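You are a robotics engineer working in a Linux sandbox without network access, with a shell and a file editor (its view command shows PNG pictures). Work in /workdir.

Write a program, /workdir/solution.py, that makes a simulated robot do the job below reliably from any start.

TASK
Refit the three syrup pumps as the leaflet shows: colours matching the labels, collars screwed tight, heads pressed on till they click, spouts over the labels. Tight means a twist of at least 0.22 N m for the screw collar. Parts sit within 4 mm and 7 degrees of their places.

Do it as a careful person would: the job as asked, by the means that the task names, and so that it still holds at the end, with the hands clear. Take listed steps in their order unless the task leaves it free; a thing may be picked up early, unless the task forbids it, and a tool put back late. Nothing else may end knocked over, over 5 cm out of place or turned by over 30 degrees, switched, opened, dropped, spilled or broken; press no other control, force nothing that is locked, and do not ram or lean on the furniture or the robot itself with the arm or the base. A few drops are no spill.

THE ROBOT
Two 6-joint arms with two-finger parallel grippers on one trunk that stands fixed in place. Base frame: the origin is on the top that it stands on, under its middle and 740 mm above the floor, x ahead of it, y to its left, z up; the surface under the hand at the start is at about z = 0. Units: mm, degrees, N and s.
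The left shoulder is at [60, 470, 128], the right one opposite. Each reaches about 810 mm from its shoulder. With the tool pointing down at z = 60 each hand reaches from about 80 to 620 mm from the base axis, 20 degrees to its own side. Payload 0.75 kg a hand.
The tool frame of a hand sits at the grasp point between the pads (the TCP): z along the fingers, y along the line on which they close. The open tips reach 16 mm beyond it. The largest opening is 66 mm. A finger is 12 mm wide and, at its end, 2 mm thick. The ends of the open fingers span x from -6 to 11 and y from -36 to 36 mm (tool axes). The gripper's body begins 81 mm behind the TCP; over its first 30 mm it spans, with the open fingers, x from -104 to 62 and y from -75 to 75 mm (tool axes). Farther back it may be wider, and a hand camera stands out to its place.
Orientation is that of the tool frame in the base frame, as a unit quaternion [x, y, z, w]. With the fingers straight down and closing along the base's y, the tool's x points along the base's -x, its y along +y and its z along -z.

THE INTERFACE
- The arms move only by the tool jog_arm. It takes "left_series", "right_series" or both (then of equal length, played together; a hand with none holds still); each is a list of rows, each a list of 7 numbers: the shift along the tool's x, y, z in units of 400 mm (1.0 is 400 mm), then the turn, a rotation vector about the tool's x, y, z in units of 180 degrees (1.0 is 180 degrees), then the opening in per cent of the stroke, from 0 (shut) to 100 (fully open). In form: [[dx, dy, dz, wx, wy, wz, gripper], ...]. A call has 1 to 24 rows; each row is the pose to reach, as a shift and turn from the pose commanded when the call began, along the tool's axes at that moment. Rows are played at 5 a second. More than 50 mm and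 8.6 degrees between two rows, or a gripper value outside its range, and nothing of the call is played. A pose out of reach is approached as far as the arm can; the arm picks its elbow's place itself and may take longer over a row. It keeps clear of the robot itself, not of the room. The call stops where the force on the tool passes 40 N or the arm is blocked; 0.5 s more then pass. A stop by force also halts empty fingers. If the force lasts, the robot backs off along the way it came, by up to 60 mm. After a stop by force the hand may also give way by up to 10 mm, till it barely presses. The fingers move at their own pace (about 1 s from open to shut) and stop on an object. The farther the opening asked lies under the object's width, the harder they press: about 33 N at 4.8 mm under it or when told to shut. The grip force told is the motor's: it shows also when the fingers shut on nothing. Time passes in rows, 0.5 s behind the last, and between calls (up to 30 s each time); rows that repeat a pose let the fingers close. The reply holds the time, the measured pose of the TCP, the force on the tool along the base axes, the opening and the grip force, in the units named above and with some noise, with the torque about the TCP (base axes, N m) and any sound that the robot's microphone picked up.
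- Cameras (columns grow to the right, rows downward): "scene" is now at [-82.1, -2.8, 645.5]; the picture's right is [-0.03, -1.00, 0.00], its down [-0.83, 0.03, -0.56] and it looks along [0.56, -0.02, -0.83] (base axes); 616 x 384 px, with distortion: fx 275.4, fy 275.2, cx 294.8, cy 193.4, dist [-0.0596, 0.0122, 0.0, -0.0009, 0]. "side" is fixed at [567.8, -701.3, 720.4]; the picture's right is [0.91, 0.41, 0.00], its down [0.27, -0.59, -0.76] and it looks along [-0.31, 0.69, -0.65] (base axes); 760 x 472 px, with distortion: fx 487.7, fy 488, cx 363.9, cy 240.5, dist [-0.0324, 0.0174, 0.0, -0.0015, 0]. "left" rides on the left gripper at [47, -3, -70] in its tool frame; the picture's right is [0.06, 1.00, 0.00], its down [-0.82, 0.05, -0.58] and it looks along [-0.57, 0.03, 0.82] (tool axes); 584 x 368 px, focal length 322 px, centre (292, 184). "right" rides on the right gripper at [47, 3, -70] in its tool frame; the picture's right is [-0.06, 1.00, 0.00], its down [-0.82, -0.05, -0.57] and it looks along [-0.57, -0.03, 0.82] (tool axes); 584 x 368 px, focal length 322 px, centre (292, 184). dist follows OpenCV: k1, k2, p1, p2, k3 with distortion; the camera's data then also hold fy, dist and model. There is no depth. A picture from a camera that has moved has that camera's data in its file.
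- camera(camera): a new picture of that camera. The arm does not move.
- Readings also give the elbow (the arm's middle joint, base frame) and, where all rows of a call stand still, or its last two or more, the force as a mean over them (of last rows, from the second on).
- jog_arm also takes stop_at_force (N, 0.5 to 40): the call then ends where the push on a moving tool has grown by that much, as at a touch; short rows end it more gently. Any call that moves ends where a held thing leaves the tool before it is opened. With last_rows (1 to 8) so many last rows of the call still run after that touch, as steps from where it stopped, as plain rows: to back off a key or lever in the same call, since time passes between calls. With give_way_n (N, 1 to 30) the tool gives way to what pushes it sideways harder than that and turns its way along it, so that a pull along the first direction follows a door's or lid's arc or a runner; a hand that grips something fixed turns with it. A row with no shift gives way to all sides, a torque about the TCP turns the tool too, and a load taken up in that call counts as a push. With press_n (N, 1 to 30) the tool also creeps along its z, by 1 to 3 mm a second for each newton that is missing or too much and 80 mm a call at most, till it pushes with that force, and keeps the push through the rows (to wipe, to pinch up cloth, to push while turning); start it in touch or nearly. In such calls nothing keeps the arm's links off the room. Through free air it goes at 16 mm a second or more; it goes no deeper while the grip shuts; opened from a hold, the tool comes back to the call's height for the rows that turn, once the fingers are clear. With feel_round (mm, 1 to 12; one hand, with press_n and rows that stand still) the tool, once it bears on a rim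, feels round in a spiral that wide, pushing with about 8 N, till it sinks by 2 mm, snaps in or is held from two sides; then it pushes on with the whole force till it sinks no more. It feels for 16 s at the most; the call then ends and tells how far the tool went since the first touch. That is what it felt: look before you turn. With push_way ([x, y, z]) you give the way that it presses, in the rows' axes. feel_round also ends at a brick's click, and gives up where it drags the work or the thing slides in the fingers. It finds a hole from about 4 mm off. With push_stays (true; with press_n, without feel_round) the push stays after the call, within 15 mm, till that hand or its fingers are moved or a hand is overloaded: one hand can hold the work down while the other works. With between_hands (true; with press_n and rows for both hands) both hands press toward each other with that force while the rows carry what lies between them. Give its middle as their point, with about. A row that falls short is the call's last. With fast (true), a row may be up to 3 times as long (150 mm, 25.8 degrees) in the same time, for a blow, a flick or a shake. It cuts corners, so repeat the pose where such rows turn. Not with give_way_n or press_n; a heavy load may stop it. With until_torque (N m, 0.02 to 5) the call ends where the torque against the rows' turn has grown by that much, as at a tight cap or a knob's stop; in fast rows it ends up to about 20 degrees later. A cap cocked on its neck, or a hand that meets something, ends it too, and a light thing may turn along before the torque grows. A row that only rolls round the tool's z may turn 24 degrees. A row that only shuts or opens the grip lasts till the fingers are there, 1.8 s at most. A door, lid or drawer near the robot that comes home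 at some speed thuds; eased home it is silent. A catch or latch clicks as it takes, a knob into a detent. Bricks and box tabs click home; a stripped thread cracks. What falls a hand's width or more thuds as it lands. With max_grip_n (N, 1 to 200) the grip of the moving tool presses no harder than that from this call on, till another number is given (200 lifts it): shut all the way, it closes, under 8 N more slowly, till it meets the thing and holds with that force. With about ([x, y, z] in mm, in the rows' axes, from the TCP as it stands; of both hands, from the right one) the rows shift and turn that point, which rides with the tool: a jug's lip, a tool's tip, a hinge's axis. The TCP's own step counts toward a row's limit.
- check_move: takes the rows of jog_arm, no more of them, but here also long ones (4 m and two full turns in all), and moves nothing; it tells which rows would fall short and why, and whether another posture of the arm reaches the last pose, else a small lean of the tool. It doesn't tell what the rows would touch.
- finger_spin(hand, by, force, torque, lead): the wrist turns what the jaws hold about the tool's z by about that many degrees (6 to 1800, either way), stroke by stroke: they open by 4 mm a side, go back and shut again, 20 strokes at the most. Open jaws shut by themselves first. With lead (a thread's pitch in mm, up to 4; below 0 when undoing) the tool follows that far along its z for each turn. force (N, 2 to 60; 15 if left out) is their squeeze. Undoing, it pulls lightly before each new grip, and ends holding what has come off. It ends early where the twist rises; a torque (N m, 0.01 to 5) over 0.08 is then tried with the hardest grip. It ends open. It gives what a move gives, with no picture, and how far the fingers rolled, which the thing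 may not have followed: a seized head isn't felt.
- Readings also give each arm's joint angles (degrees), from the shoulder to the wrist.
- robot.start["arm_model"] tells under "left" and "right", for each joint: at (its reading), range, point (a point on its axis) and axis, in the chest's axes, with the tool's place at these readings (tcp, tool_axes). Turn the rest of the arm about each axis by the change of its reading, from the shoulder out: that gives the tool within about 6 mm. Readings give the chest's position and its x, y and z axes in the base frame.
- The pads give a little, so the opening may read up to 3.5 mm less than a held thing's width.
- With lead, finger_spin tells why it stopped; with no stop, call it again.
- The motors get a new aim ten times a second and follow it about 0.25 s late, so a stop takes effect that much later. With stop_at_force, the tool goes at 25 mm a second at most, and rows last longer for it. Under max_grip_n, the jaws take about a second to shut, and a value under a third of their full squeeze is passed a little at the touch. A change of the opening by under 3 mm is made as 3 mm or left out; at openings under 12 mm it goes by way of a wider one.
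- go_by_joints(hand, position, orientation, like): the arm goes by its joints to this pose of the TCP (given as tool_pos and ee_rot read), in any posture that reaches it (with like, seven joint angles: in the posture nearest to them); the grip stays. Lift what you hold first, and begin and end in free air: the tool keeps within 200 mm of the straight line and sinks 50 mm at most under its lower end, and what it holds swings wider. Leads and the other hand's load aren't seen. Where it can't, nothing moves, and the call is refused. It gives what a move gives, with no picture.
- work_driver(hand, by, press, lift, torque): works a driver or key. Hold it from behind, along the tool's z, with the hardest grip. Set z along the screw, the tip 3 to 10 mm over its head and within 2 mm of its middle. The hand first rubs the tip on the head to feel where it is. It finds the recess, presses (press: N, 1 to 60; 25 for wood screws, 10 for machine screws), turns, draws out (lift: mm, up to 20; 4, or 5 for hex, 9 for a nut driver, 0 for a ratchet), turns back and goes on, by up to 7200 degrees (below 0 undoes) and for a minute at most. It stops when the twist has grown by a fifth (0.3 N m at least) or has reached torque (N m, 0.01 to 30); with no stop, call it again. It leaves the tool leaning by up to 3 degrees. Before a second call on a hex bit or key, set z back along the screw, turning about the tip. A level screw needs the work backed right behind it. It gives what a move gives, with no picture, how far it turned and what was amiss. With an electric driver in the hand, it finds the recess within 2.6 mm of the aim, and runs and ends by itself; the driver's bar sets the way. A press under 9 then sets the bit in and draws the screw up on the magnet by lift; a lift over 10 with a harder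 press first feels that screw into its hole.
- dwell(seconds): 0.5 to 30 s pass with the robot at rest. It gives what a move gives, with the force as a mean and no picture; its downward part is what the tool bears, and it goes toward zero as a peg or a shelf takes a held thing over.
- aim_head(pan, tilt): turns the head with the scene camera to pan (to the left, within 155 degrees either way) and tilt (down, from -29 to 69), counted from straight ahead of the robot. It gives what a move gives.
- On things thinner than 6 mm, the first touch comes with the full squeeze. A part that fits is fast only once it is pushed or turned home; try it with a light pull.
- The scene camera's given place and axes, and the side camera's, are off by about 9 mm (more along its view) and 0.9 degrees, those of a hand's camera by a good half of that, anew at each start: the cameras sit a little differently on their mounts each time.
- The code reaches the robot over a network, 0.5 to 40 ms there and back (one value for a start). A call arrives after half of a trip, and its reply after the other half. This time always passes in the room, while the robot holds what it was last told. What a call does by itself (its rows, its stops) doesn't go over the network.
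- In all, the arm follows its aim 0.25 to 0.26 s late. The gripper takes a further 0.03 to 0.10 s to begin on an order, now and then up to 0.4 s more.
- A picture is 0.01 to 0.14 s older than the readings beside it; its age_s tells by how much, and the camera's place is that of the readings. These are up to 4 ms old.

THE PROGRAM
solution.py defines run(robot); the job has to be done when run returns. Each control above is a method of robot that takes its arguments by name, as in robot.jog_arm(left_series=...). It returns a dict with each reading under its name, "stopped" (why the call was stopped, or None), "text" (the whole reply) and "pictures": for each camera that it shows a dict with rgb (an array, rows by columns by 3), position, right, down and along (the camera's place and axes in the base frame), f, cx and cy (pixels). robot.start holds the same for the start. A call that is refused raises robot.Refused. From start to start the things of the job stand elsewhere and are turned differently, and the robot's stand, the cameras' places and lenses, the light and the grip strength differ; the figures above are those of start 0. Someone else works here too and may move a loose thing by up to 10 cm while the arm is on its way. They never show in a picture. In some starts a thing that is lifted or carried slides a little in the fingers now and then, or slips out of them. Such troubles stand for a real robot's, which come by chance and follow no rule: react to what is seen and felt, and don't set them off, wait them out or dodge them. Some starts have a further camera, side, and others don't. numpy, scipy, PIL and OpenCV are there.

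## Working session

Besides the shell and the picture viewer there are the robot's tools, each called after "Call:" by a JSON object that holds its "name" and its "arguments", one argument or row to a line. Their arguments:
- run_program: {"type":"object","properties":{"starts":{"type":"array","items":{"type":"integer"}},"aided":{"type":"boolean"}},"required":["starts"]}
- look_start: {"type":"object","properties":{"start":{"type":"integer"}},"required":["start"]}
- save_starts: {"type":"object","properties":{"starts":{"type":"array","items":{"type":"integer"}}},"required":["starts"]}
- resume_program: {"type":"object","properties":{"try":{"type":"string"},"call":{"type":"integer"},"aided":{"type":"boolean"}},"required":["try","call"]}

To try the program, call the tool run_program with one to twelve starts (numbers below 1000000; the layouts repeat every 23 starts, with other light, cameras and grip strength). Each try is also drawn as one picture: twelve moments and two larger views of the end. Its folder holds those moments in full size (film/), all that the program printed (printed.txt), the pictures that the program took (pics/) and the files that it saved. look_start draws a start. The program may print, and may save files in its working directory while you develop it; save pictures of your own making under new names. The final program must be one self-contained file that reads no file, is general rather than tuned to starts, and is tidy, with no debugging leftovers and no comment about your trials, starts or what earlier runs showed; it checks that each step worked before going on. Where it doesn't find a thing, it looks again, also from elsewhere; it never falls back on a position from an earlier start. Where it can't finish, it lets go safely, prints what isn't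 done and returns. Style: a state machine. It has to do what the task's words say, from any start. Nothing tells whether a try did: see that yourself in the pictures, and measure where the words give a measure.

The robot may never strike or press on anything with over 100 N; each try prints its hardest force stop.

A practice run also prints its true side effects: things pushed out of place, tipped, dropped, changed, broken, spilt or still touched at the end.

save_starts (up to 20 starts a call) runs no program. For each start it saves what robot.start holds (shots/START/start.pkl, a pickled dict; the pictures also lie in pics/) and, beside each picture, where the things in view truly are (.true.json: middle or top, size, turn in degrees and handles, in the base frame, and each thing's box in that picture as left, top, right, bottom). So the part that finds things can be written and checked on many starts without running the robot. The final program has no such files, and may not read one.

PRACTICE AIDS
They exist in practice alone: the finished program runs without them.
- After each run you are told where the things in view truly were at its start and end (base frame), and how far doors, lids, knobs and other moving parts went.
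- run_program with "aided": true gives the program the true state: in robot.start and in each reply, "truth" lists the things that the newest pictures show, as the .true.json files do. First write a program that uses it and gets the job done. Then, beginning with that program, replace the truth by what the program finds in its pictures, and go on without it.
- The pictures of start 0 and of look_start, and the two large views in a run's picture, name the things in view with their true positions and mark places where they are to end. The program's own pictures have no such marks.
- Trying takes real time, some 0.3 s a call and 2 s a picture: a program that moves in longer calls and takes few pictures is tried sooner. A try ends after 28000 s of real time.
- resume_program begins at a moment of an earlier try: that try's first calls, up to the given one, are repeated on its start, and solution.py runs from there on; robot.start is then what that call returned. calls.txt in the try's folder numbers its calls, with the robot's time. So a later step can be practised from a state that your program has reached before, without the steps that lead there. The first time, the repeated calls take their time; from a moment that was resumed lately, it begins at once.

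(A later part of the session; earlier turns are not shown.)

```bash
cd /workdir && cat src/00* src/10_kin.py src/12_vision.py 2>/dev/null
```

```text
import copy
import itertools

import cv2
import numpy as np
from scipy.optimize import least_squares
from scipy.spatial.distance import cdist
from scipy.spatial.transform import Rotation

rad, deg, norm = np.radians, np.degrees, np.linalg.norm
UP = np.array([0.0, 0.0, 1.0])


# ---------------------------------------------------------------- geometry and kinematics

def rot_z(a):
    c, s = np.cos(a), np.sin(a)
    return np.array([[c, -s, 0], [s, c, 0], [0, 0, 1]])


def rot_y(a):
    c, s = np.cos(a), np.sin(a)
    return np.array([[c, 0, s], [0, 1, 0], [-s, 0, c]])


def rot_of(vector):
    return cv2.Rodrigues(np.array(vector, float))[0]


def vec_of(matrix):
    return Rotation.from_matrix(matrix).as_rotvec()


def unit(v):
    return v / np.maximum(norm(v, axis=-1, keepdims=True), 1e-9)


def wrap(angle):
    return (angle + np.pi) % (2 * np.pi) - np.pi


def bearing(way):
    return np.arctan2(way[1], way[0])


def tool_down(yaw, tilt=0.0):
    """Tool axes with the camera facing along yaw and the fingers leaning that way by tilt."""
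    return rot_z(yaw) @ rot_y(np.pi - tilt)


class Pose:
    """A place and axes."""

    def __init__(self, at=(0, 0, 0), axes=np.eye(3)):
        self.at, self.axes = np.array(at, float), axes

    def __mul__(self, other):
        return Pose(self(other.at), self.axes @ other.axes)

    def __call__(self, points):
        return self.at + np.asarray(points) @ self.axes.T

    def inverse(self):
        return Pose(-self.axes.T @ self.at, self.axes.T)

    def moved(self, twist):
        """Shifted and turned about its own origin, along the outer axes."""
        return Pose(self.at + twist[:3], rot_of(twist[3:]) @ self.axes)

    def twist_to(self, other):
        return np.r_[other.at - self.at, vec_of(other.axes @ self.axes.T)]


def raised(pose, height):
    return Pose(pose.at + height * UP, pose.axes)


def backed(tool, length):
    return tool * Pose([0, 0, -length])


def spun(pose, angle):
    return pose * Pose(axes=rot_z(angle))


UPPER_ARM = np.array([59.55, 0.0, 300.0])
FOREARM = 300.0
HAND = 199.8
JOINTS = [0, 1, 3, 4, 5, 6]


class Kinematics:
    """Closed-form model of one arm, with the wrist bent the usual way."""

    def __init__(self, start, side):
        model = start["arm_model"][side]
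        self.shoulder = np.array(model["point"][1]) + np.round(start["chest position"])
        mirror = np.sign(model["axis"][0][2])
        self.signs = np.array([mirror, 1, 1, mirror, 1, mirror])
        self.limits = rad(np.array(model["range"])[JOINTS])
        self.limits[2, 0] = np.arctan2(UPPER_ARM[0], UPPER_ARM[2])
        self.limits[4, 0] = rad(12)
        self.limits[5] = rad([-172, 172])

    def frames(self, q):
        """TCP, tool axes, and a point on each joint's axis with that axis."""
        q = q * self.signs
        r1 = rot_z(q[0])
        r2 = r1 @ rot_y(q[1])
        r3 = r2 @ rot_y(q[2])
        r4 = r3 @ rot_z(q[3])
        tool = r4 @ rot_y(q[4]) @ rot_z(q[5])
        elbow = self.shoulder + r2 @ UPPER_ARM
        wrist = elbow + r3[:, 2] * FOREARM
        points = np.array([self.shoulder, self.shoulder, elbow, wrist, wrist, wrist])
        axes = np.array([UP, r1[:, 1], r1[:, 1], r3[:, 2], r4[:, 1], tool[:, 2]])
        return wrist + tool[:, 2] * HAND, tool, points, axes * self.signs[:, None]

    def forward(self, q):
        return Pose(*self.frames(q)[:2])

    def jacobian(self, q, point=np.zeros(3)):
        tcp, tool, points, axes = self.frames(q)
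        return np.vstack([np.cross(axes, tcp + tool @ point - points).T, axes.T])

    def inverse(self, tool):
        wrist = tool.at - tool.axes[:, 2] * HAND - self.shoulder
        upper, crook = norm(UPPER_ARM), np.arctan2(UPPER_ARM[0], UPPER_ARM[2])
        cosine = (wrist @ wrist - upper ** 2 - FOREARM ** 2) / (2 * upper * FOREARM)
        if abs(cosine) > 1:
            return None
        bend = np.arccos(cosine)
        swing = bearing(wrist)
        lift = (np.arctan2(norm(wrist[:2]), wrist[2]) - crook
                - np.arctan2(FOREARM * np.sin(bend), upper + FOREARM * cosine))
        m = (rot_z(swing) @ rot_y(lift + bend + crook)).T @ tool.axes
        return self.signs * [swing, lift, bend + crook, np.arctan2(m[1, 2], m[0, 2]),
                             np.arccos(np.clip(m[2, 2], -1, 1)), np.arctan2(m[2, 1], -m[2, 0])]

    def margin(self, q):
        return min((q - self.limits[:, 0]).min(), (self.limits[:, 1] - q).min())


# ---------------------------------------------------------------- pictures, and fitting shapes to them

def camera_pose(picture):
    axes = np.array([picture["right"], picture["down"], picture["along"]]).T
    return Pose(picture["position"], Rotation.from_matrix(axes).as_matrix())


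def ramp(value, low, high):
    return np.clip((value - low) / (high - low), 0, 1)


def blurred(image, width):
    return cv2.GaussianBlur(image, (0, 0), width)


# hue, its tolerance and the least saturation, once the table has been made grey
HUES = {"orange": (23, 15, 0.62), "pink": (-18, 19, 0.28), "green": (130, 28, 0.30), "blue": (215, 28, 0.24)}
DISC = cv2.getStructuringElement(cv2.MORPH_ELLIPSE, (5, 5))


class View:
    """A picture, balanced on the table's colour, with the pose of its camera."""

    def __init__(self, picture):
        self.pose = camera_pose(picture)
        self.focal = np.array([picture["f"], picture.get("fy", picture["f"])])
        self.centre = np.array([picture["cx"], picture["cy"]]) - 0.5
        rgb = np.ascontiguousarray(picture["rgb"])
        if picture.get("dist") is not None:
            lens = np.vstack([np.c_[np.diag(self.focal), self.centre], [0, 0, 1]])
            rgb = cv2.undistort(rgb, lens, np.array(picture["dist"], float))
        self.develop(rgb)

    def develop(self, rgb):
        self.rgb = rgb
        image = blurred(rgb.astype(np.float32), 0.7)
        some = image[::4, ::4].reshape(-1, 3) + 1
        level = some.mean(1)
        pale = (np.ptp(some, axis=1) < 0.4 * level) & (level > np.median(level)) & (some.max(1) < 245)
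        pale = some[pale] if pale.sum() > 50 else some
        image /= np.median(pale / pale.mean(1, keepdims=True), 0) * np.median(pale.mean(1))
        self.shade = np.sqrt(image + 0.03)
        self.light = image.mean(2)
        red, green, blue = np.moveaxis(image, 2, 0) / (self.light + 0.08)
        self.chroma = (2 * red - green - blue) / 6 ** 0.5 + 1j * (green - blue) / 2 ** 0.5
        self.clear = np.ones_like(self.light)
        self.tones = {}

    def tone(self, name):
        """How much each pixel looks like the named material, from 0 to 1."""
        if name not in self.tones:
            if name == "dark":
                self.tones[name] = ramp(np.log(self.light + 0.02), np.log(0.75), np.log(0.15))
            elif name == "wire":
                ridges = blurred(abs(cv2.Laplacian(blurred(self.shade.mean(2), 0.7), -1)), 1.2)
                self.tones[name] = cv2.dilate(cv2.erode(ramp(ridges / (self.noise(ridges) + 5e-4), 1.7, 3.2),
                                                        DISC, iterations=2), DISC)
            elif name == "not blue":
                self.tones[name] = 1 - self.tone("blue")
            else:
                hue, tolerance, least = HUES[name]
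                off = abs(np.angle(self.chroma * np.exp(-1j * rad(hue)), deg=True))
                self.tones[name] = (ramp(off, tolerance + 4, tolerance - 4)
                                    * ramp(abs(self.chroma), 0.6 * least, 1.15 * least))
            self.tones[name] = self.tones[name].astype(np.float32)
        return self.tones[name]

    def noise(self, values):
        """For each pixel, the median of these values over the pixels that are about as light."""
        bands = np.searchsorted(np.quantile(self.light, (0.1, 0.3, 0.5, 0.7)), self.light)
        medians = np.array([np.median(values[bands == k]) if (bands == k).any() else 0 for k in range(5)])
        return blurred(medians[bands], 3)

    def grain(self, blur):
        """Each pixel's gradient with its angle doubled, of a length near 1 where it stands out of the noise."""
        if blur not in self.tones:
            right, down = (cv2.Sobel(self.shade, -1, *way) for way in ((1, 0), (0, 1)))
            squares = np.dstack([np.sum(square, 2) for square in (right ** 2 - down ** 2, 2 * right * down, right ** 2 + down ** 2)])
            floor = (5 * self.noise(squares[..., 2]) + 1e-3) / (1 + blur) ** 2
            squares = blurred(squares, blur) if blur else squares
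            self.tones[blur] = (squares[..., :2] / (squares[..., 2] + floor)[..., None]).astype(np.float32)
        return self.tones[blur]

    def project(self, points):
        local = (points - self.pose.at) @ self.pose.axes
        return local[..., :2] / np.maximum(local[..., 2:], 1) * self.focal + self.centre

    def hide(self, points):
        """Leave out of account what lies behind the convex body with these corners."""
        points = points[(points - self.pose.at) @ self.pose.axes[:, 2] > 5]
        if len(points) > 2:
            cv2.fillConvexPoly(self.clear, cv2.convexHull(np.round(self.project(points)).astype(np.int32)), 0)

    def hide_balls(self, balls):
        depths = (balls[:, :3] - self.pose.at) @ self.pose.axes[:, 2]
        for ball, depth in zip(balls, depths):
            if depth > 2 * ball[3]:
                centre = np.round(self.project(ball[:3])).astype(int).tolist()
                cv2.circle(self.clear, centre, int(ball[3] * self.focal[0] / depth), 0, -1)

    def showing(self, points):
        """Which of these points are in the picture and not hidden."""
        return sample(self.clear, self.project(points)[:, None])[:, 0] > 0.5

    def fork(self):
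        """A copy in which more can be hidden."""
        view = copy.copy(self)
        view.clear = self.clear.copy()
        return view


def sample(image, pixels):
    """The image's values at a table of pixels; zero outside."""
    pixels = np.clip(pixels, -5, 5000).astype(np.float32)
    return np.concatenate([cv2.remap(image, pixels[k:k + 30000], None, cv2.INTER_LINEAR)
                           for k in range(0, len(pixels), 30000)])


def circle_edge(centre, radius, count):
    """Edges are arrays of (point, tangent, outward direction)."""
    angles = np.arange(count) * 2 * np.pi / count
    out = np.c_[np.cos(angles), np.sin(angles), 0 * angles]
    return np.stack([centre + radius * out, np.cross(UP, out), out], 1)


def line_edge(a, b, outward, count):
    a, b = np.array(a, float), np.array(b, float)
    points = a + (b - a) * (np.arange(count)[:, None] + 1) / (count + 1)
    return np.stack(np.broadcast_arrays(points, unit(b - a), outward), 1)


def match_edges(view, pose, edges, tone, reach):
    """For each edge point in view: the point, its pixel as found, the normal there, and whether it was found."""
    points = pose(edges[:, 0])
    at = view.project(points)
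    seen = sample(view.clear, at[:, None])[:, 0] > 0.99 if len(at) else np.zeros(0, bool)
    edges, points, at = edges[seen], points[seen], at[seen]
    if not len(at):
        return edges[:, 0], at, at, np.zeros(0, bool)
    along, out = (view.project(points + 0.1 * edges[:, k] @ pose.axes.T) - at for k in (1, 2))
    across = unit(along)[:, ::-1] * [1, -1]
    across *= np.where(np.sum(across * out, 1) < 0, -1, 1)[:, None]
    steps = np.arange(-reach - 2, reach + 2.1, 0.5)
    strip = at[:, None] + across[:, None] * steps[:, None]
    shade = sample(view.shade, strip)
    slope = norm(shade[:, 4:-2] - shade[:, 2:-4], axis=2)
    before, middle, after = slope[:, :-2], slope[:, 1:-1], slope[:, 2:]
    clear = sample(view.clear, strip)
    worth = middle * (middle >= after) * (middle > before) * (np.minimum(clear[:, :-8], clear[:, 8:]) > 0.99)
    worth *= middle > 0.025
    if tone:
        values = sample(view.tone(tone), strip)
        contrast = values[:, :-8] - values[:, 8:]
        worth = np.sqrt(worth) * contrast * (contrast > 0.15)
    offsets = steps[4:-4]
    rows, best = np.arange(len(at)), np.argmax(worth * np.exp(-(offsets / reach) ** 2), 1)
    a, b, c = before[rows, best], middle[rows, best], after[rows, best]
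    shift = offsets[best] + 0.5 * np.clip(0.5 * (a - c) / np.minimum(a - 2 * b + c, -1e-9), -1, 1)
    return edges[:, 0], at + across * shift[:, None], across, worth[rows, best] > 0


def freedom(shift, turn, axes=np.eye(3), pivot=np.zeros(3)):
    """How far a pose may be off, as a matrix of twists: spreads along and about the given axes (mm, degrees).
    It turns about the pivot, which is given from its origin."""
    spread = np.kron(np.eye(2), axes) * np.r_[np.ones(3) * shift, rad(np.ones(3) * turn)]
    spread[:3, 3:] = np.cross(pivot, spread[3:, 3:].T).T
    return spread


class Fit:
    """The pose at which a shape's edges lie on those of the views; quality is the share that do."""

    def __init__(self, views, shape, guess, spread, reaches=(8, 5, 3, 2, 2)):
        x = np.zeros(6)
        for reach in reaches:
            pose = guess.moved(spread @ x)
            matches = [(view, *match_edges(view, pose, edges, tone, reach))
                       for view in views for edges, tone in shape(pose.inverse()(view.pose.at))
                       if tone or reach < 6]
            for _ in range(4):
                miss, jac = self.misses(matches, guess.moved(spread @ x))
                jac = jac @ spread
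                weighted = jac.T / (1 + (miss / max(reach / 4, 0.6)) ** 2)
                firmness = weighted @ jac + np.eye(6)
                x -= np.linalg.solve(firmness, weighted @ miss + x)
        self.pose = guess.moved(spread @ x)
        self.covariance = spread @ np.linalg.inv(firmness) @ spread.T
        self.count = int(np.sum(abs(self.misses(matches, self.pose)[0]) < 1))
        self.quality = self.count / max(sum(len(match[1]) for match in matches), 1)

    @staticmethod
    def misses(matches, pose):
        misses, jacs = [np.zeros(0)], [np.zeros((0, 6))]
        for view, points, pixels, across, found in matches:
            points, across = pose(points[found]), across[found]
            local = (points - view.pose.at) @ view.pose.axes
            pull = across * view.focal / local[:, 2:]
            pull = np.c_[pull, -np.sum(pull * local[:, :2], 1) / local[:, 2]] @ view.pose.axes.T
            misses.append(np.sum((view.project(points) - pixels[found]) * across, 1))
            jacs.append(np.c_[pull, np.cross(points - pose.at, pull)])
        return np.concatenate(misses), np.vstack(jacs)


def grid(span, step, axes=np.eye(3)[:2]):
    """Shifts along these axes, as far as span either way."""
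    return np.array(list(itertools.product(np.arange(-span, span + 0.1, step), repeat=len(axes)))) @ axes


def turned(pose, span, step):
    return [spun(pose, angle) for angle in rad(np.arange(-span, span + 0.1, step))]


def by_tone(view, shape, pose, shifts, margin=None):
    """For each shift: how much more of its tone the shape has a margin inside its outline than outside."""
    margin = max(margin or 0.8 * norm(shifts[1] - shifts[0]), 1.5 * norm(pose.at - view.pose.at) / view.focal[0])
    score, seen, count = np.zeros(len(shifts)), np.zeros(len(shifts)), 0
    for edges, tone in shape(pose.inverse()(view.pose.at)):
        if tone and len(edges):
            edges = edges[::1 + len(edges) // 60]
            inner, outer = (view.project(pose(edges[:, 0] + way * edges[:, 2]) + shifts[:, None])
                            for way in (-margin, margin))
            clear = sample(view.clear, inner) * sample(view.clear, outer)
            score += np.sum((sample(view.tone(tone), inner) - sample(view.tone(tone), outer)) * clear, 1)
            seen += clear.sum(1)
            count += len(edges)
    return score / np.maximum(seen, 0.7 * count + 1e-6)


def by_grain(view, shape, pose, shifts, slack=0.0):
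    """For each shift: how well the picture's edges run along those of the shape, give or take a slack in mm."""
    edges = np.vstack([edges for edges, _ in shape(pose.inverse()(view.pose.at))])
    edges = edges[::1 + len(edges) // 80] if slack else edges
    points = pose(edges[:, 0])
    right, down = unit(view.project(points + 0.1 * edges[:, 1] @ pose.axes.T) - view.project(points)).T
    pixels = view.project(points + shifts[:, None])
    clear = sample(view.clear, pixels)
    grain = view.grain(round(2 * slack * view.focal[0] / norm(pose.at - view.pose.at)) / 2)
    along = np.sum(sample(grain, pixels) * np.c_[down ** 2 - right ** 2, -2 * right * down], 2)
    return np.sum(along * clear, 1) / np.maximum(clear.sum(1), (0.7 if slack else 0.5) * len(edges))


def scan(view, shape, guesses, shifts, cue=by_tone, tolls=0.0):
    """The best score and pose of a shape among the guesses, shifted; 1 is perfect. Tolls tip the choice."""
    scores = np.array([cue(view, shape, pose, shifts) for pose in guesses])
    guess, shift = np.unravel_index(np.argmax(scores - tolls), scores.shape)
    return scores[guess, shift], Pose(guesses[guess].at + shifts[shift], guesses[guess].axes)


WORK_AREA = np.stack(np.meshgrid(np.arange(-90.0, 600, 3), np.arange(-570.0, 571, 3), 0.0), -1)[:, :, 0]


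def peaks(view, tone, height, radius, count):
    """The likeliest places on the table of patches with this tone and radius, at this height."""
    image = sample(view.tone(tone) * view.clear, view.project(WORK_AREA + height * UP))
    response = blurred(image, radius / 6) - blurred(image, radius / 2)
    tops = (response > 0.12) & (response == cv2.dilate(response, np.ones((int(radius / 3) * 2 + 1,) * 2)))
    return WORK_AREA[tops][np.argsort(-response[tops])[:count]]
```

```bash
cd /workdir && cat src/14_shapes.py src/16_calib.py src/18_room.py
```

```text
# ---------------------------------------------------------------- the shapes of things

COLOURS = ("orange", "green", "pink")
NECKS = {"orange": np.array([0, 90.0, 0]), "green": np.zeros(3), "pink": np.array([0, -90.0, 0])}
STATION_HALF = np.array([50.5, 140.5])      # the labels are on its -x side
STATION_TOP = 101.0
DISC_RADIUS = 30.6
NECK_TOP = 118.0


def box_edges(half, height, count):
    corners = [np.r_[half * sign, height] for sign in ([1, 1], [-1, 1], [-1, -1], [1, -1])]
    return np.vstack([line_edge(a, b, unit(a + b) * [1, 1, 0], count)
                      for a, b in zip(corners, corners[1:] + corners[:1])])


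def station_shape(eye):
    discs = [(circle_edge(NECKS[c] + STATION_TOP * UP, DISC_RADIUS, 70), c) for c in COLOURS]
    return discs + [(box_edges(STATION_HALF, STATION_TOP, 25), None)]


def bare_station_shape(eye):
    rims = [circle_edge(NECKS[c] + NECK_TOP * UP, radius, 30) for c in COLOURS for radius in (11.0, 16.1)]
    return station_shape(eye) + [(np.vstack(rims), None)]


def finger_shape(gap):
    """The outline of both fingers as the hand's camera sees it, in the tool frame."""
    lines = [((8.2, 1.06, 16), (13.25, 12.79, -10), (1, 0, 0.2), 25),
             ((6.5, -0.07, 15.25), (-2, -0.11, 15.22), (0, -1, 0), 10),
             ((-1.31, -0.17, 16), (-18.3, 4.53, -30), (0, -1, 0), 30)]
    one = np.vstack([line_edge(*line) for line in lines])
    one[:, 0, 1] += gap / 2
    return lambda eye: [(np.vstack([one, one * [1, -1, 1]]), "dark")]


FINGER_HULL = np.array([[8.4, 0.6, 16.3], [-1.6, -0.4, 16.3], [22, 33, -55], [-28, 7, -55], [-28, 45, -55]])


def hide_fingers(view, tool, gap):
    for sign in (1, -1):
        view.hide(tool((FINGER_HULL + [0, gap / 2, 0]) * [1, sign, 1]))


class Solid:
    """A turned part: its profile runs from the foot to the top as (radius, height), about its own z."""

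    def __init__(self, profile, tone, bores=(), spout=(), ribbed=False):
        self.radii, self.heights = np.array(profile, float).T
        self.tone, self.bores, self.spout = tone, bores, spout
        self.height, self.middle, self.lowest = self.heights[-1], self.heights[-1] / 2 * UP, 0.0
        slopes = np.arctan2(np.diff(self.radii), np.diff(self.heights))
        self.sharp = np.r_[True, (abs(np.diff(slopes)) > rad(40)) | ribbed, True]
        levels = np.union1d(self.heights, np.arange(self.heights[0], self.height, 10))
        self.skin = np.vstack([circle_edge(z * UP, self.radii[abs(self.heights - z) < 0.1].max(
            initial=np.interp(z, self.heights, self.radii)), 8)[:, 0] for z in levels]
            + [np.linspace(a, b, 5) for a, b, _ in spout])

    def above(self, lowest, tone):
        """The same part where it shows only above some height."""
        shown = copy.copy(self)
        shown.lowest, shown.tone = lowest, tone
        return shown

    def __call__(self, eye):
        corners = list(zip(self.radii, self.heights))
        edges = [circle_edge(z * UP, r, int(12 + 2.5 * r)) for r, z in itertools.compress(corners, self.sharp)]
        edges += [circle_edge(z * UP, r, int(12 + 2.5 * r)) for r, z in self.bores]
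        for (r0, z0), (r1, z1) in zip(corners, corners[1:]):
            if z1 - z0 > 3:
                edges += flanks(eye, Pose(z0 * UP), r0, r1, z1 - z0)
        for a, b, radius in self.spout:
            edges += flanks(eye, pointing(a, b), radius, radius, norm(np.subtract(b, a)))
        edges = np.vstack(edges)
        edges = edges[edges[:, 0, 2] >= self.lowest]
        near = edges[:, 0] + 0.5 * edges[:, 2]
        steps = np.arange(-70, 70, 0.7)
        ray = near[:, None] + unit(near - eye)[:, None] * steps[:, None]
        within = norm(ray[..., :2], axis=2) < np.interp(ray[..., 2], self.heights, self.radii, 0, 0)
        shown, backed = ~within[:, steps < -0.5].any(1), within[:, steps >= -0.5].any(1)
        return [(edges[shown & ~backed], self.tone), (edges[shown & backed], None)]


def pointing(a, b):
    """A frame at a with its z toward b, for points in the x-z plane."""
    return Pose(a, rot_y(np.arctan2(b[0] - a[0], b[2] - a[2])))


def flanks(eye, foot, r0, r1, length):
    """The two outline edges of a cone that rises along the z of foot."""
    eye = foot.inverse()(eye)
    cosine = (r0 + (r1 - r0) * eye[2] / length) / max(norm(eye[:2]), 1e-6)
    if abs(cosine) > 0.9:
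        return []
    edges = []
    for sign in (1, -1):
        out = rot_z(np.arctan2(eye[1], eye[0]) + sign * np.arccos(cosine))[:, 0]
        edges.append(line_edge(foot(r0 * out), foot(r1 * out + length * UP), foot.axes @ out, int(length / 1.5) + 1))
    return edges


class Boxes:
    """The outline of a blue holder made of boxes, each given by two opposite corners."""

    def __init__(self, *boxes):
        self.low, self.high = np.sort(np.array(boxes, float), 1).transpose(1, 0, 2)
        edges = []
        for low, high in zip(self.low, self.high):
            for axis, signs in itertools.product(range(3), itertools.product((-1, 1), repeat=2)):
                outward, along = np.insert(signs, axis, 0), np.eye(3)[axis] * (high - low) / 2
                middle = (low + high + outward * (high - low)) / 2
                edges.append(line_edge(middle - along, middle + along, unit(outward), int(norm(along) / 3)))
        self.edges = np.vstack(edges)

    def __call__(self, eye):
        edges = self.edges.copy()
        across = unit(np.cross(edges[:, 1], edges[:, 0] - eye))
        edges[:, 2] = across * np.sign(np.sum(across * edges[:, 2], 1, keepdims=True))
        rays = (edges[:, 0] + 0.5 * edges[:, 2] - eye)[:, None] + 1e-9
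        crossings = np.sort([(self.low - eye) / rays, (self.high - eye) / rays], 0)
        return [(edges[(crossings[0].max(2) > crossings[1].min(2)).all(1)], "blue")]


PAD = np.array([3.2, 0.0, 11.0])        # the middle between the pads, in the tool frame


class Grip:
    """A round stretch of a part for the pads to close on: a frame with z along it, and the gap that it leaves."""

    def __init__(self, height, width, aside=0.0):
        self.frame, self.width = Pose([aside, 0, height], rot_y(np.pi / 2 * bool(aside))), width

    def tool(self, axes):
        """The pose of a tool with these axes that grips here, in the part's frame."""
        return Pose(self.frame.at - axes @ PAD, axes)


class Kind:
    """A sort of part.
    grips: the first is for fitting it, and the others are for picking it up after a fall.
    lift: how far it has to rise to be clear of its holder.
    heights: where over the table its foot meets the pump, where it is let go, and where it ends.
    rests: the tilts and spins at which it may come to rest on a level surface.
    sunk: up to what height it is hidden in a holder and on the pump.
    least: the likeness that it shows at the least."""

    def __init__(self, name, shape, grips=(None,), lift=35.0, heights=(0, 0, 0), rests=(), sunk=0.0, least=0.43):
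        self.name, self.shape, self.lift, self.least = name, shape, lift, least
        self.grip, *self.other_grips = grips
        self.entry, self.release, self.seat = heights
        self.rests = [self.resting(rot_y(rad(tilt)) @ rot_z(rad(spin))) for tilt, spin in rests]
        self.cue, self.depth_spread = (by_tone, 0.2) if shape.tone == "wire" else (by_grain, 1.0)
        self.stored, self.seated = shape.above(sunk, shape.tone or "not blue"), shape.above(sunk, shape.tone)

    def resting(self, axes):
        """Poses all round in which the part rests over the origin, as it does with these axes."""
        shape = self.shape
        at = -axes @ shape.middle * [1, 1, 0] - (shape.skin @ axes[2]).min() * UP
        count = int(norm(shape.skin - shape.middle, axis=1).max()) if shape.spout or abs(axes[2, 2]) < 0.9 else 1
        return [Pose(axes=rot_z(2 * np.pi * k / count)) * Pose(at, axes) for k in range(count)]


SPOUT = [((12, 0, 16.5), (41.7, 0, 15.5), 3.4), ((41.7, 0, 15.5), (48.5, 0, 9), 3.4)]
COILS = Solid([(7.0, z) for z in np.linspace(0.5, 39.5, 14)], None, ribbed=True)
NECK = Kind("neck", Solid([(16.1, STATION_TOP), (16.1, NECK_TOP)], None, [(11, NECK_TOP)]))
BARREL = Kind("barrel", Solid([(3.8, 0), (3.8, 38), (10.5, 48), (10.5, 88), (15.1, 88), (15.1, 90.4), (11, 90.4),
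                               (11, 108)], None, [(9.5, 108)]),
              [Grip(100.5, 21), Grip(72, 21), Grip(56, 21), Grip(27, 7)],
              lift=106, heights=(118, 30, 30), rests=[(83, 0)], sunk=87.9, least=0.48)
SPRING = Kind("spring", Solid([(7.5, 0.5), (7.5, 39.5)], "wire"), [Grip(32, 13.7), Grip(10, 13.7)],
              lift=45, heights=(138, 118, 88), rests=[(0, 0), (90, 0)], sunk=12, least=0.35)
PLUNGERS = {c: Kind(c + " plunger", Solid([(7.7, 0.6), (7.7, 9), (5.05, 9), (5.05, 49.4), (3.95, 52)], c, [(2.3, 52)]),
                    [Grip(43, 8.8), Grip(21, 8.8), Grip(5, 14.5)],
                    heights=(138, 128, 128), rests=[(0, 0), (94, 0)], sunk=9.5) for c in COLOURS}
COLLAR = Kind("collar", Solid([(20.6, 0), (20.6, 19.5), (15, 20.5), (13.6, 36)], "dark", [(6, 36), (17.5, 0)]),
              [Grip(30.5, 28.6), Grip(8, 40.3)],
              heights=(180, 115, 106), rests=[(0, 0), (90, 0), (112, 0), (180, 0)])
HEADS = {c: Kind(c + " head", Solid([(12.5, 0), (12.5, 18.4), (14.45, 22.4), (13, 24)], c, [(5.3, 0)], SPOUT),
                 [Grip(20, 27.3), Grip(5, 24), Grip(16, 6, aside=32)],
                 heights=(181, 177, 170), rests=[(0, 0), (84, 78), (84, -78), (180, 0)]) for c in COLOURS}


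class Holder:
    """The stand or the board: its outline, its size, and its slots with the kinds that each may hold."""

    def __init__(self, name, shape, slots):
        self.name, self.shape, self.slots = name, shape, slots
        self.top = shape.high[:, 2].max()
        self.kinds = {kind for _, kind in slots}


STAND = Holder("stand", Boxes([(-95, -42, 0), (95, 42, 6)], [(-94.5, -21.5, 88.5), (94.5, 21.5, 100)],
                              [(87, -20, 0), (93, 20, 90)], [(-87, -20, 0), (-93, 20, 90)]),
               [((x, 0, 12), BARREL) for x in (-60, 0, 60)])
BOARD = Holder("board", Boxes([(-95, -55, 0), (95, 55, 13)]),
               [((x, y, 13 if kind is SPRING else 5), kind)
                for x in (-60, 0, 60) for y in (-30, 30) for kind in (SPRING, *PLUNGERS.values())])


# ---------------------------------------------------------------- calibration of an arm on the station

# spreads of: joint offsets, the base's shift and tilt, the camera's shift and turn on its mount
CALIBRATION_SPREAD = np.r_[rad([3, 1, 1, 3, 2, 3]), 20, 20, 4, rad([0.4, 0.4, 0.01]), 7, 7, 7, rad([0.5, 0.5, 0.5])]
POSE_NOISE = np.diag(np.r_[[0.2] * 3, rad([0.1] * 3)] ** 2)


class Calibration:
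    """What lies between an arm's readings and the truth, learned from its camera's views of known shapes."""

    def __init__(self, kin):
        self.kin = kin
        self.nominal_mounts = []
        self.sightings = []
        self.fingers = None
        self.x = np.zeros(len(CALIBRATION_SPREAD))

    def note_mount(self, joints, reported):
        mount = self.kin.forward(joints).inverse() * reported
        self.nominal_mounts.append(np.r_[mount.at, vec_of(mount.axes)])
        middle = np.median(self.nominal_mounts, 0)
        self.nominal = Pose(middle[:3], rot_of(middle[3:]))
        self.apply(self.x)

    def apply(self, x):
        values = x * CALIBRATION_SPREAD
        self.x, self.offsets = x, values[:6]
        self.base = Pose(self.kin.shoulder).moved(values[6:12]) * Pose(-self.kin.shoulder)
        self.mount = self.nominal.moved(values[12:])

    def joints_of(self, reported, joints):
        """The joint readings, refined by the camera pose that came with a picture."""
        weights = np.repeat([1.0, 200.0], 3)
        jac = weights[:, None] * self.kin.jacobian(joints)
        miss = weights * self.kin.forward(joints).twist_to(reported * self.nominal.inverse())
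        return joints + np.linalg.solve(jac.T @ jac + 100 * np.eye(6), jac.T @ miss)

    def tool(self, joints):
        return self.base * self.kin.forward(joints + self.offsets)

    @staticmethod
    def sighting(view, fit):
        """A fitted pose in the camera's frame, with the matrix that turns a miss into standard deviations."""
        turn = np.kron(np.eye(2), view.pose.axes.T)
        seen = view.pose.inverse() * fit.pose
        lever = np.eye(6)
        lever[:3, 3:] = np.cross(seen.at, np.eye(3))
        covariance = turn @ fit.covariance @ turn.T + lever @ POSE_NOISE @ lever.T
        return seen, np.linalg.inv(np.linalg.cholesky(covariance))

    def solve(self, station):
        joints = [self.joints_of(reported, joints) for reported, joints, _, _ in self.sightings]

        def misses(x):
            self.apply(x)
            pairs = [((self.tool(q) * self.mount).inverse() * station, *rest)
                     for q, (_, _, *rest) in zip(joints, self.sightings)]
            if self.fingers:
                pairs.append((self.mount.inverse(), *self.fingers))
            each = [whiten @ expected.twist_to(seen) for expected, seen, whiten in pairs]
            return np.concatenate([x] + [miss / (1 + miss @ miss / 50) ** 0.25 for miss in each])

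        result = least_squares(misses, self.x, method="lm", xtol=1e-4, ftol=1e-5)
        self.apply(result.x)
        return np.sqrt(np.mean(result.fun ** 2))


def coarse_station(view, station, reach):
    """The station's pose, swung about the camera so that its three discs cover their colours."""
    shifts = np.array(list(itertools.product(range(-reach, reach + 1, 1 + reach // 40), repeat=2)))
    score = np.zeros(len(shifts))
    for colour in COLOURS:
        for radius, sign in ((DISC_RADIUS - 5, 1), (DISC_RADIUS + 6, -1)):
            ring = station(circle_edge(NECKS[colour] + STATION_TOP * UP, radius, 20)[:, 0])
            score += sign * sample(view.tone(colour), view.project(ring) + shifts[:, None]).mean(1)
    right, down = shifts[np.argmax(score)] / view.focal
    return view.pose * Pose(axes=rot_of([-down, right, 0])) * view.pose.inverse() * station


# ---------------------------------------------------------------- what stands in the way

def block(pose, half, bottom, top, radius=0.0):
    """A rectangle, widened by a radius and raised from bottom to top in its own frame."""
    return np.r_[pose.at, pose.axes.ravel(), np.ones(2) * half, bottom, top, radius]


def post(place, radius, top):
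    return block(Pose([place[0], place[1], 0]), 0, -100, top, radius)


class Obstacles:
    """Named groups of blocks."""

    def __init__(self):
        self.groups = {}

    def put(self, name, *blocks):
        self.groups[name] = blocks
        self.blocks = np.array([one for group in self.groups.values() for one in group])
        self.names = [name for name, group in self.groups.items() for _ in group]

    def distances(self, points, spared=()):
        """For each block that isn't spared, a row with its distances from these points."""
        blocks = self.blocks[[name not in spared for name in self.names]]
        local = (points - blocks[:, None, :3]) @ blocks[:, 3:12].reshape(-1, 3, 3)
        half_x, half_y, bottom, top, radius = blocks[:, 12:].T[:, :, None]
        x, y, z = abs(local[..., 0]) - half_x, abs(local[..., 1]) - half_y, local[..., 2]
        return beyond(beyond(x, y) - radius, np.maximum(z - top, bottom - z))

    def gaps(self, balls, spared=()):
        """For each block that isn't spared, its distance from the nearest of these balls."""
        return (self.distances(balls[:, :3], spared) - balls[:, 3]).min(1)

    def in_sight(self, eye, points, beginning):
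        """Which of the points no block hides from the eye, leaving out the beginning of the way from each."""
        rays = points + unit(eye - points) * np.arange(beginning, beginning + 130, 10)[:, None, None]
        return (self.distances(rays.reshape(-1, 3)).min(0) > 0).reshape(-1, len(points)).all(0)


def beyond(a, b):
    """The distance from a corner, given those from its two sides; negative inside."""
    return np.hypot(np.maximum(a, 0), np.maximum(b, 0)) + np.minimum(np.maximum(a, b), 0)


def balls(a, b, radius, count):
    """A row of balls as (x, y, z, radius); the arms' bodies are made of these."""
    return np.c_[np.linspace(a, b, count), np.linspace(*np.ones(2) * radius, count)]


def ball_gap(a, b):
    return (cdist(a[:, :3], b[:, :3]) - a[:, 3:] - b[:, 3]).min()


FINGER_BALLS = np.vstack([balls((6, 1.5, 13), (15, 17, -45), (3, 10), 7),
                          balls((0.5, 1.5, 13), (-17, 17, -45), (3, 10), 7), balls((-10, 20, -65), (8, 20, -65), 16, 2)])
HAND_BALLS = np.vstack([balls((-16, -60, -95), (-16, 60, -95), 17, 7), balls((12, -60, -95), (12, 60, -95), 17, 7),
                        balls((-82, 0, -114), (-45, 0, -112), (28, 20), 3), balls((50, 0, -76), (40, 0, -95), 20, 2),
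                        balls((0, 0, -135), (0, 0, -200), 38, 3)])
MAST_BALLS = balls((0, 0, 70), (-82, 0, 640), 24, 24)
SIDE_WALLS = 593.0


def hand_balls(tool, gap):
    finger = FINGER_BALLS + [0, gap / 2, 0, 0]
    hand = np.vstack([finger, finger * [1, -1, 1, 1], HAND_BALLS])
    return np.c_[tool(hand[:, :3]), hand[:, 3]]


def blocks_of(kind, pose):
    shape = kind.shape
    stretches = zip(shape.radii, shape.radii[1:], shape.heights, shape.heights[1:])
    return ([block(pose, 0, z0, z1, max(r0, r1)) for r0, r1, z0, z1 in stretches if z1 - z0 > 2]
            + [block(pose * pointing(a, b), 0, 0, norm(np.subtract(b, a)), radius) for a, b, radius in shape.spout])
```

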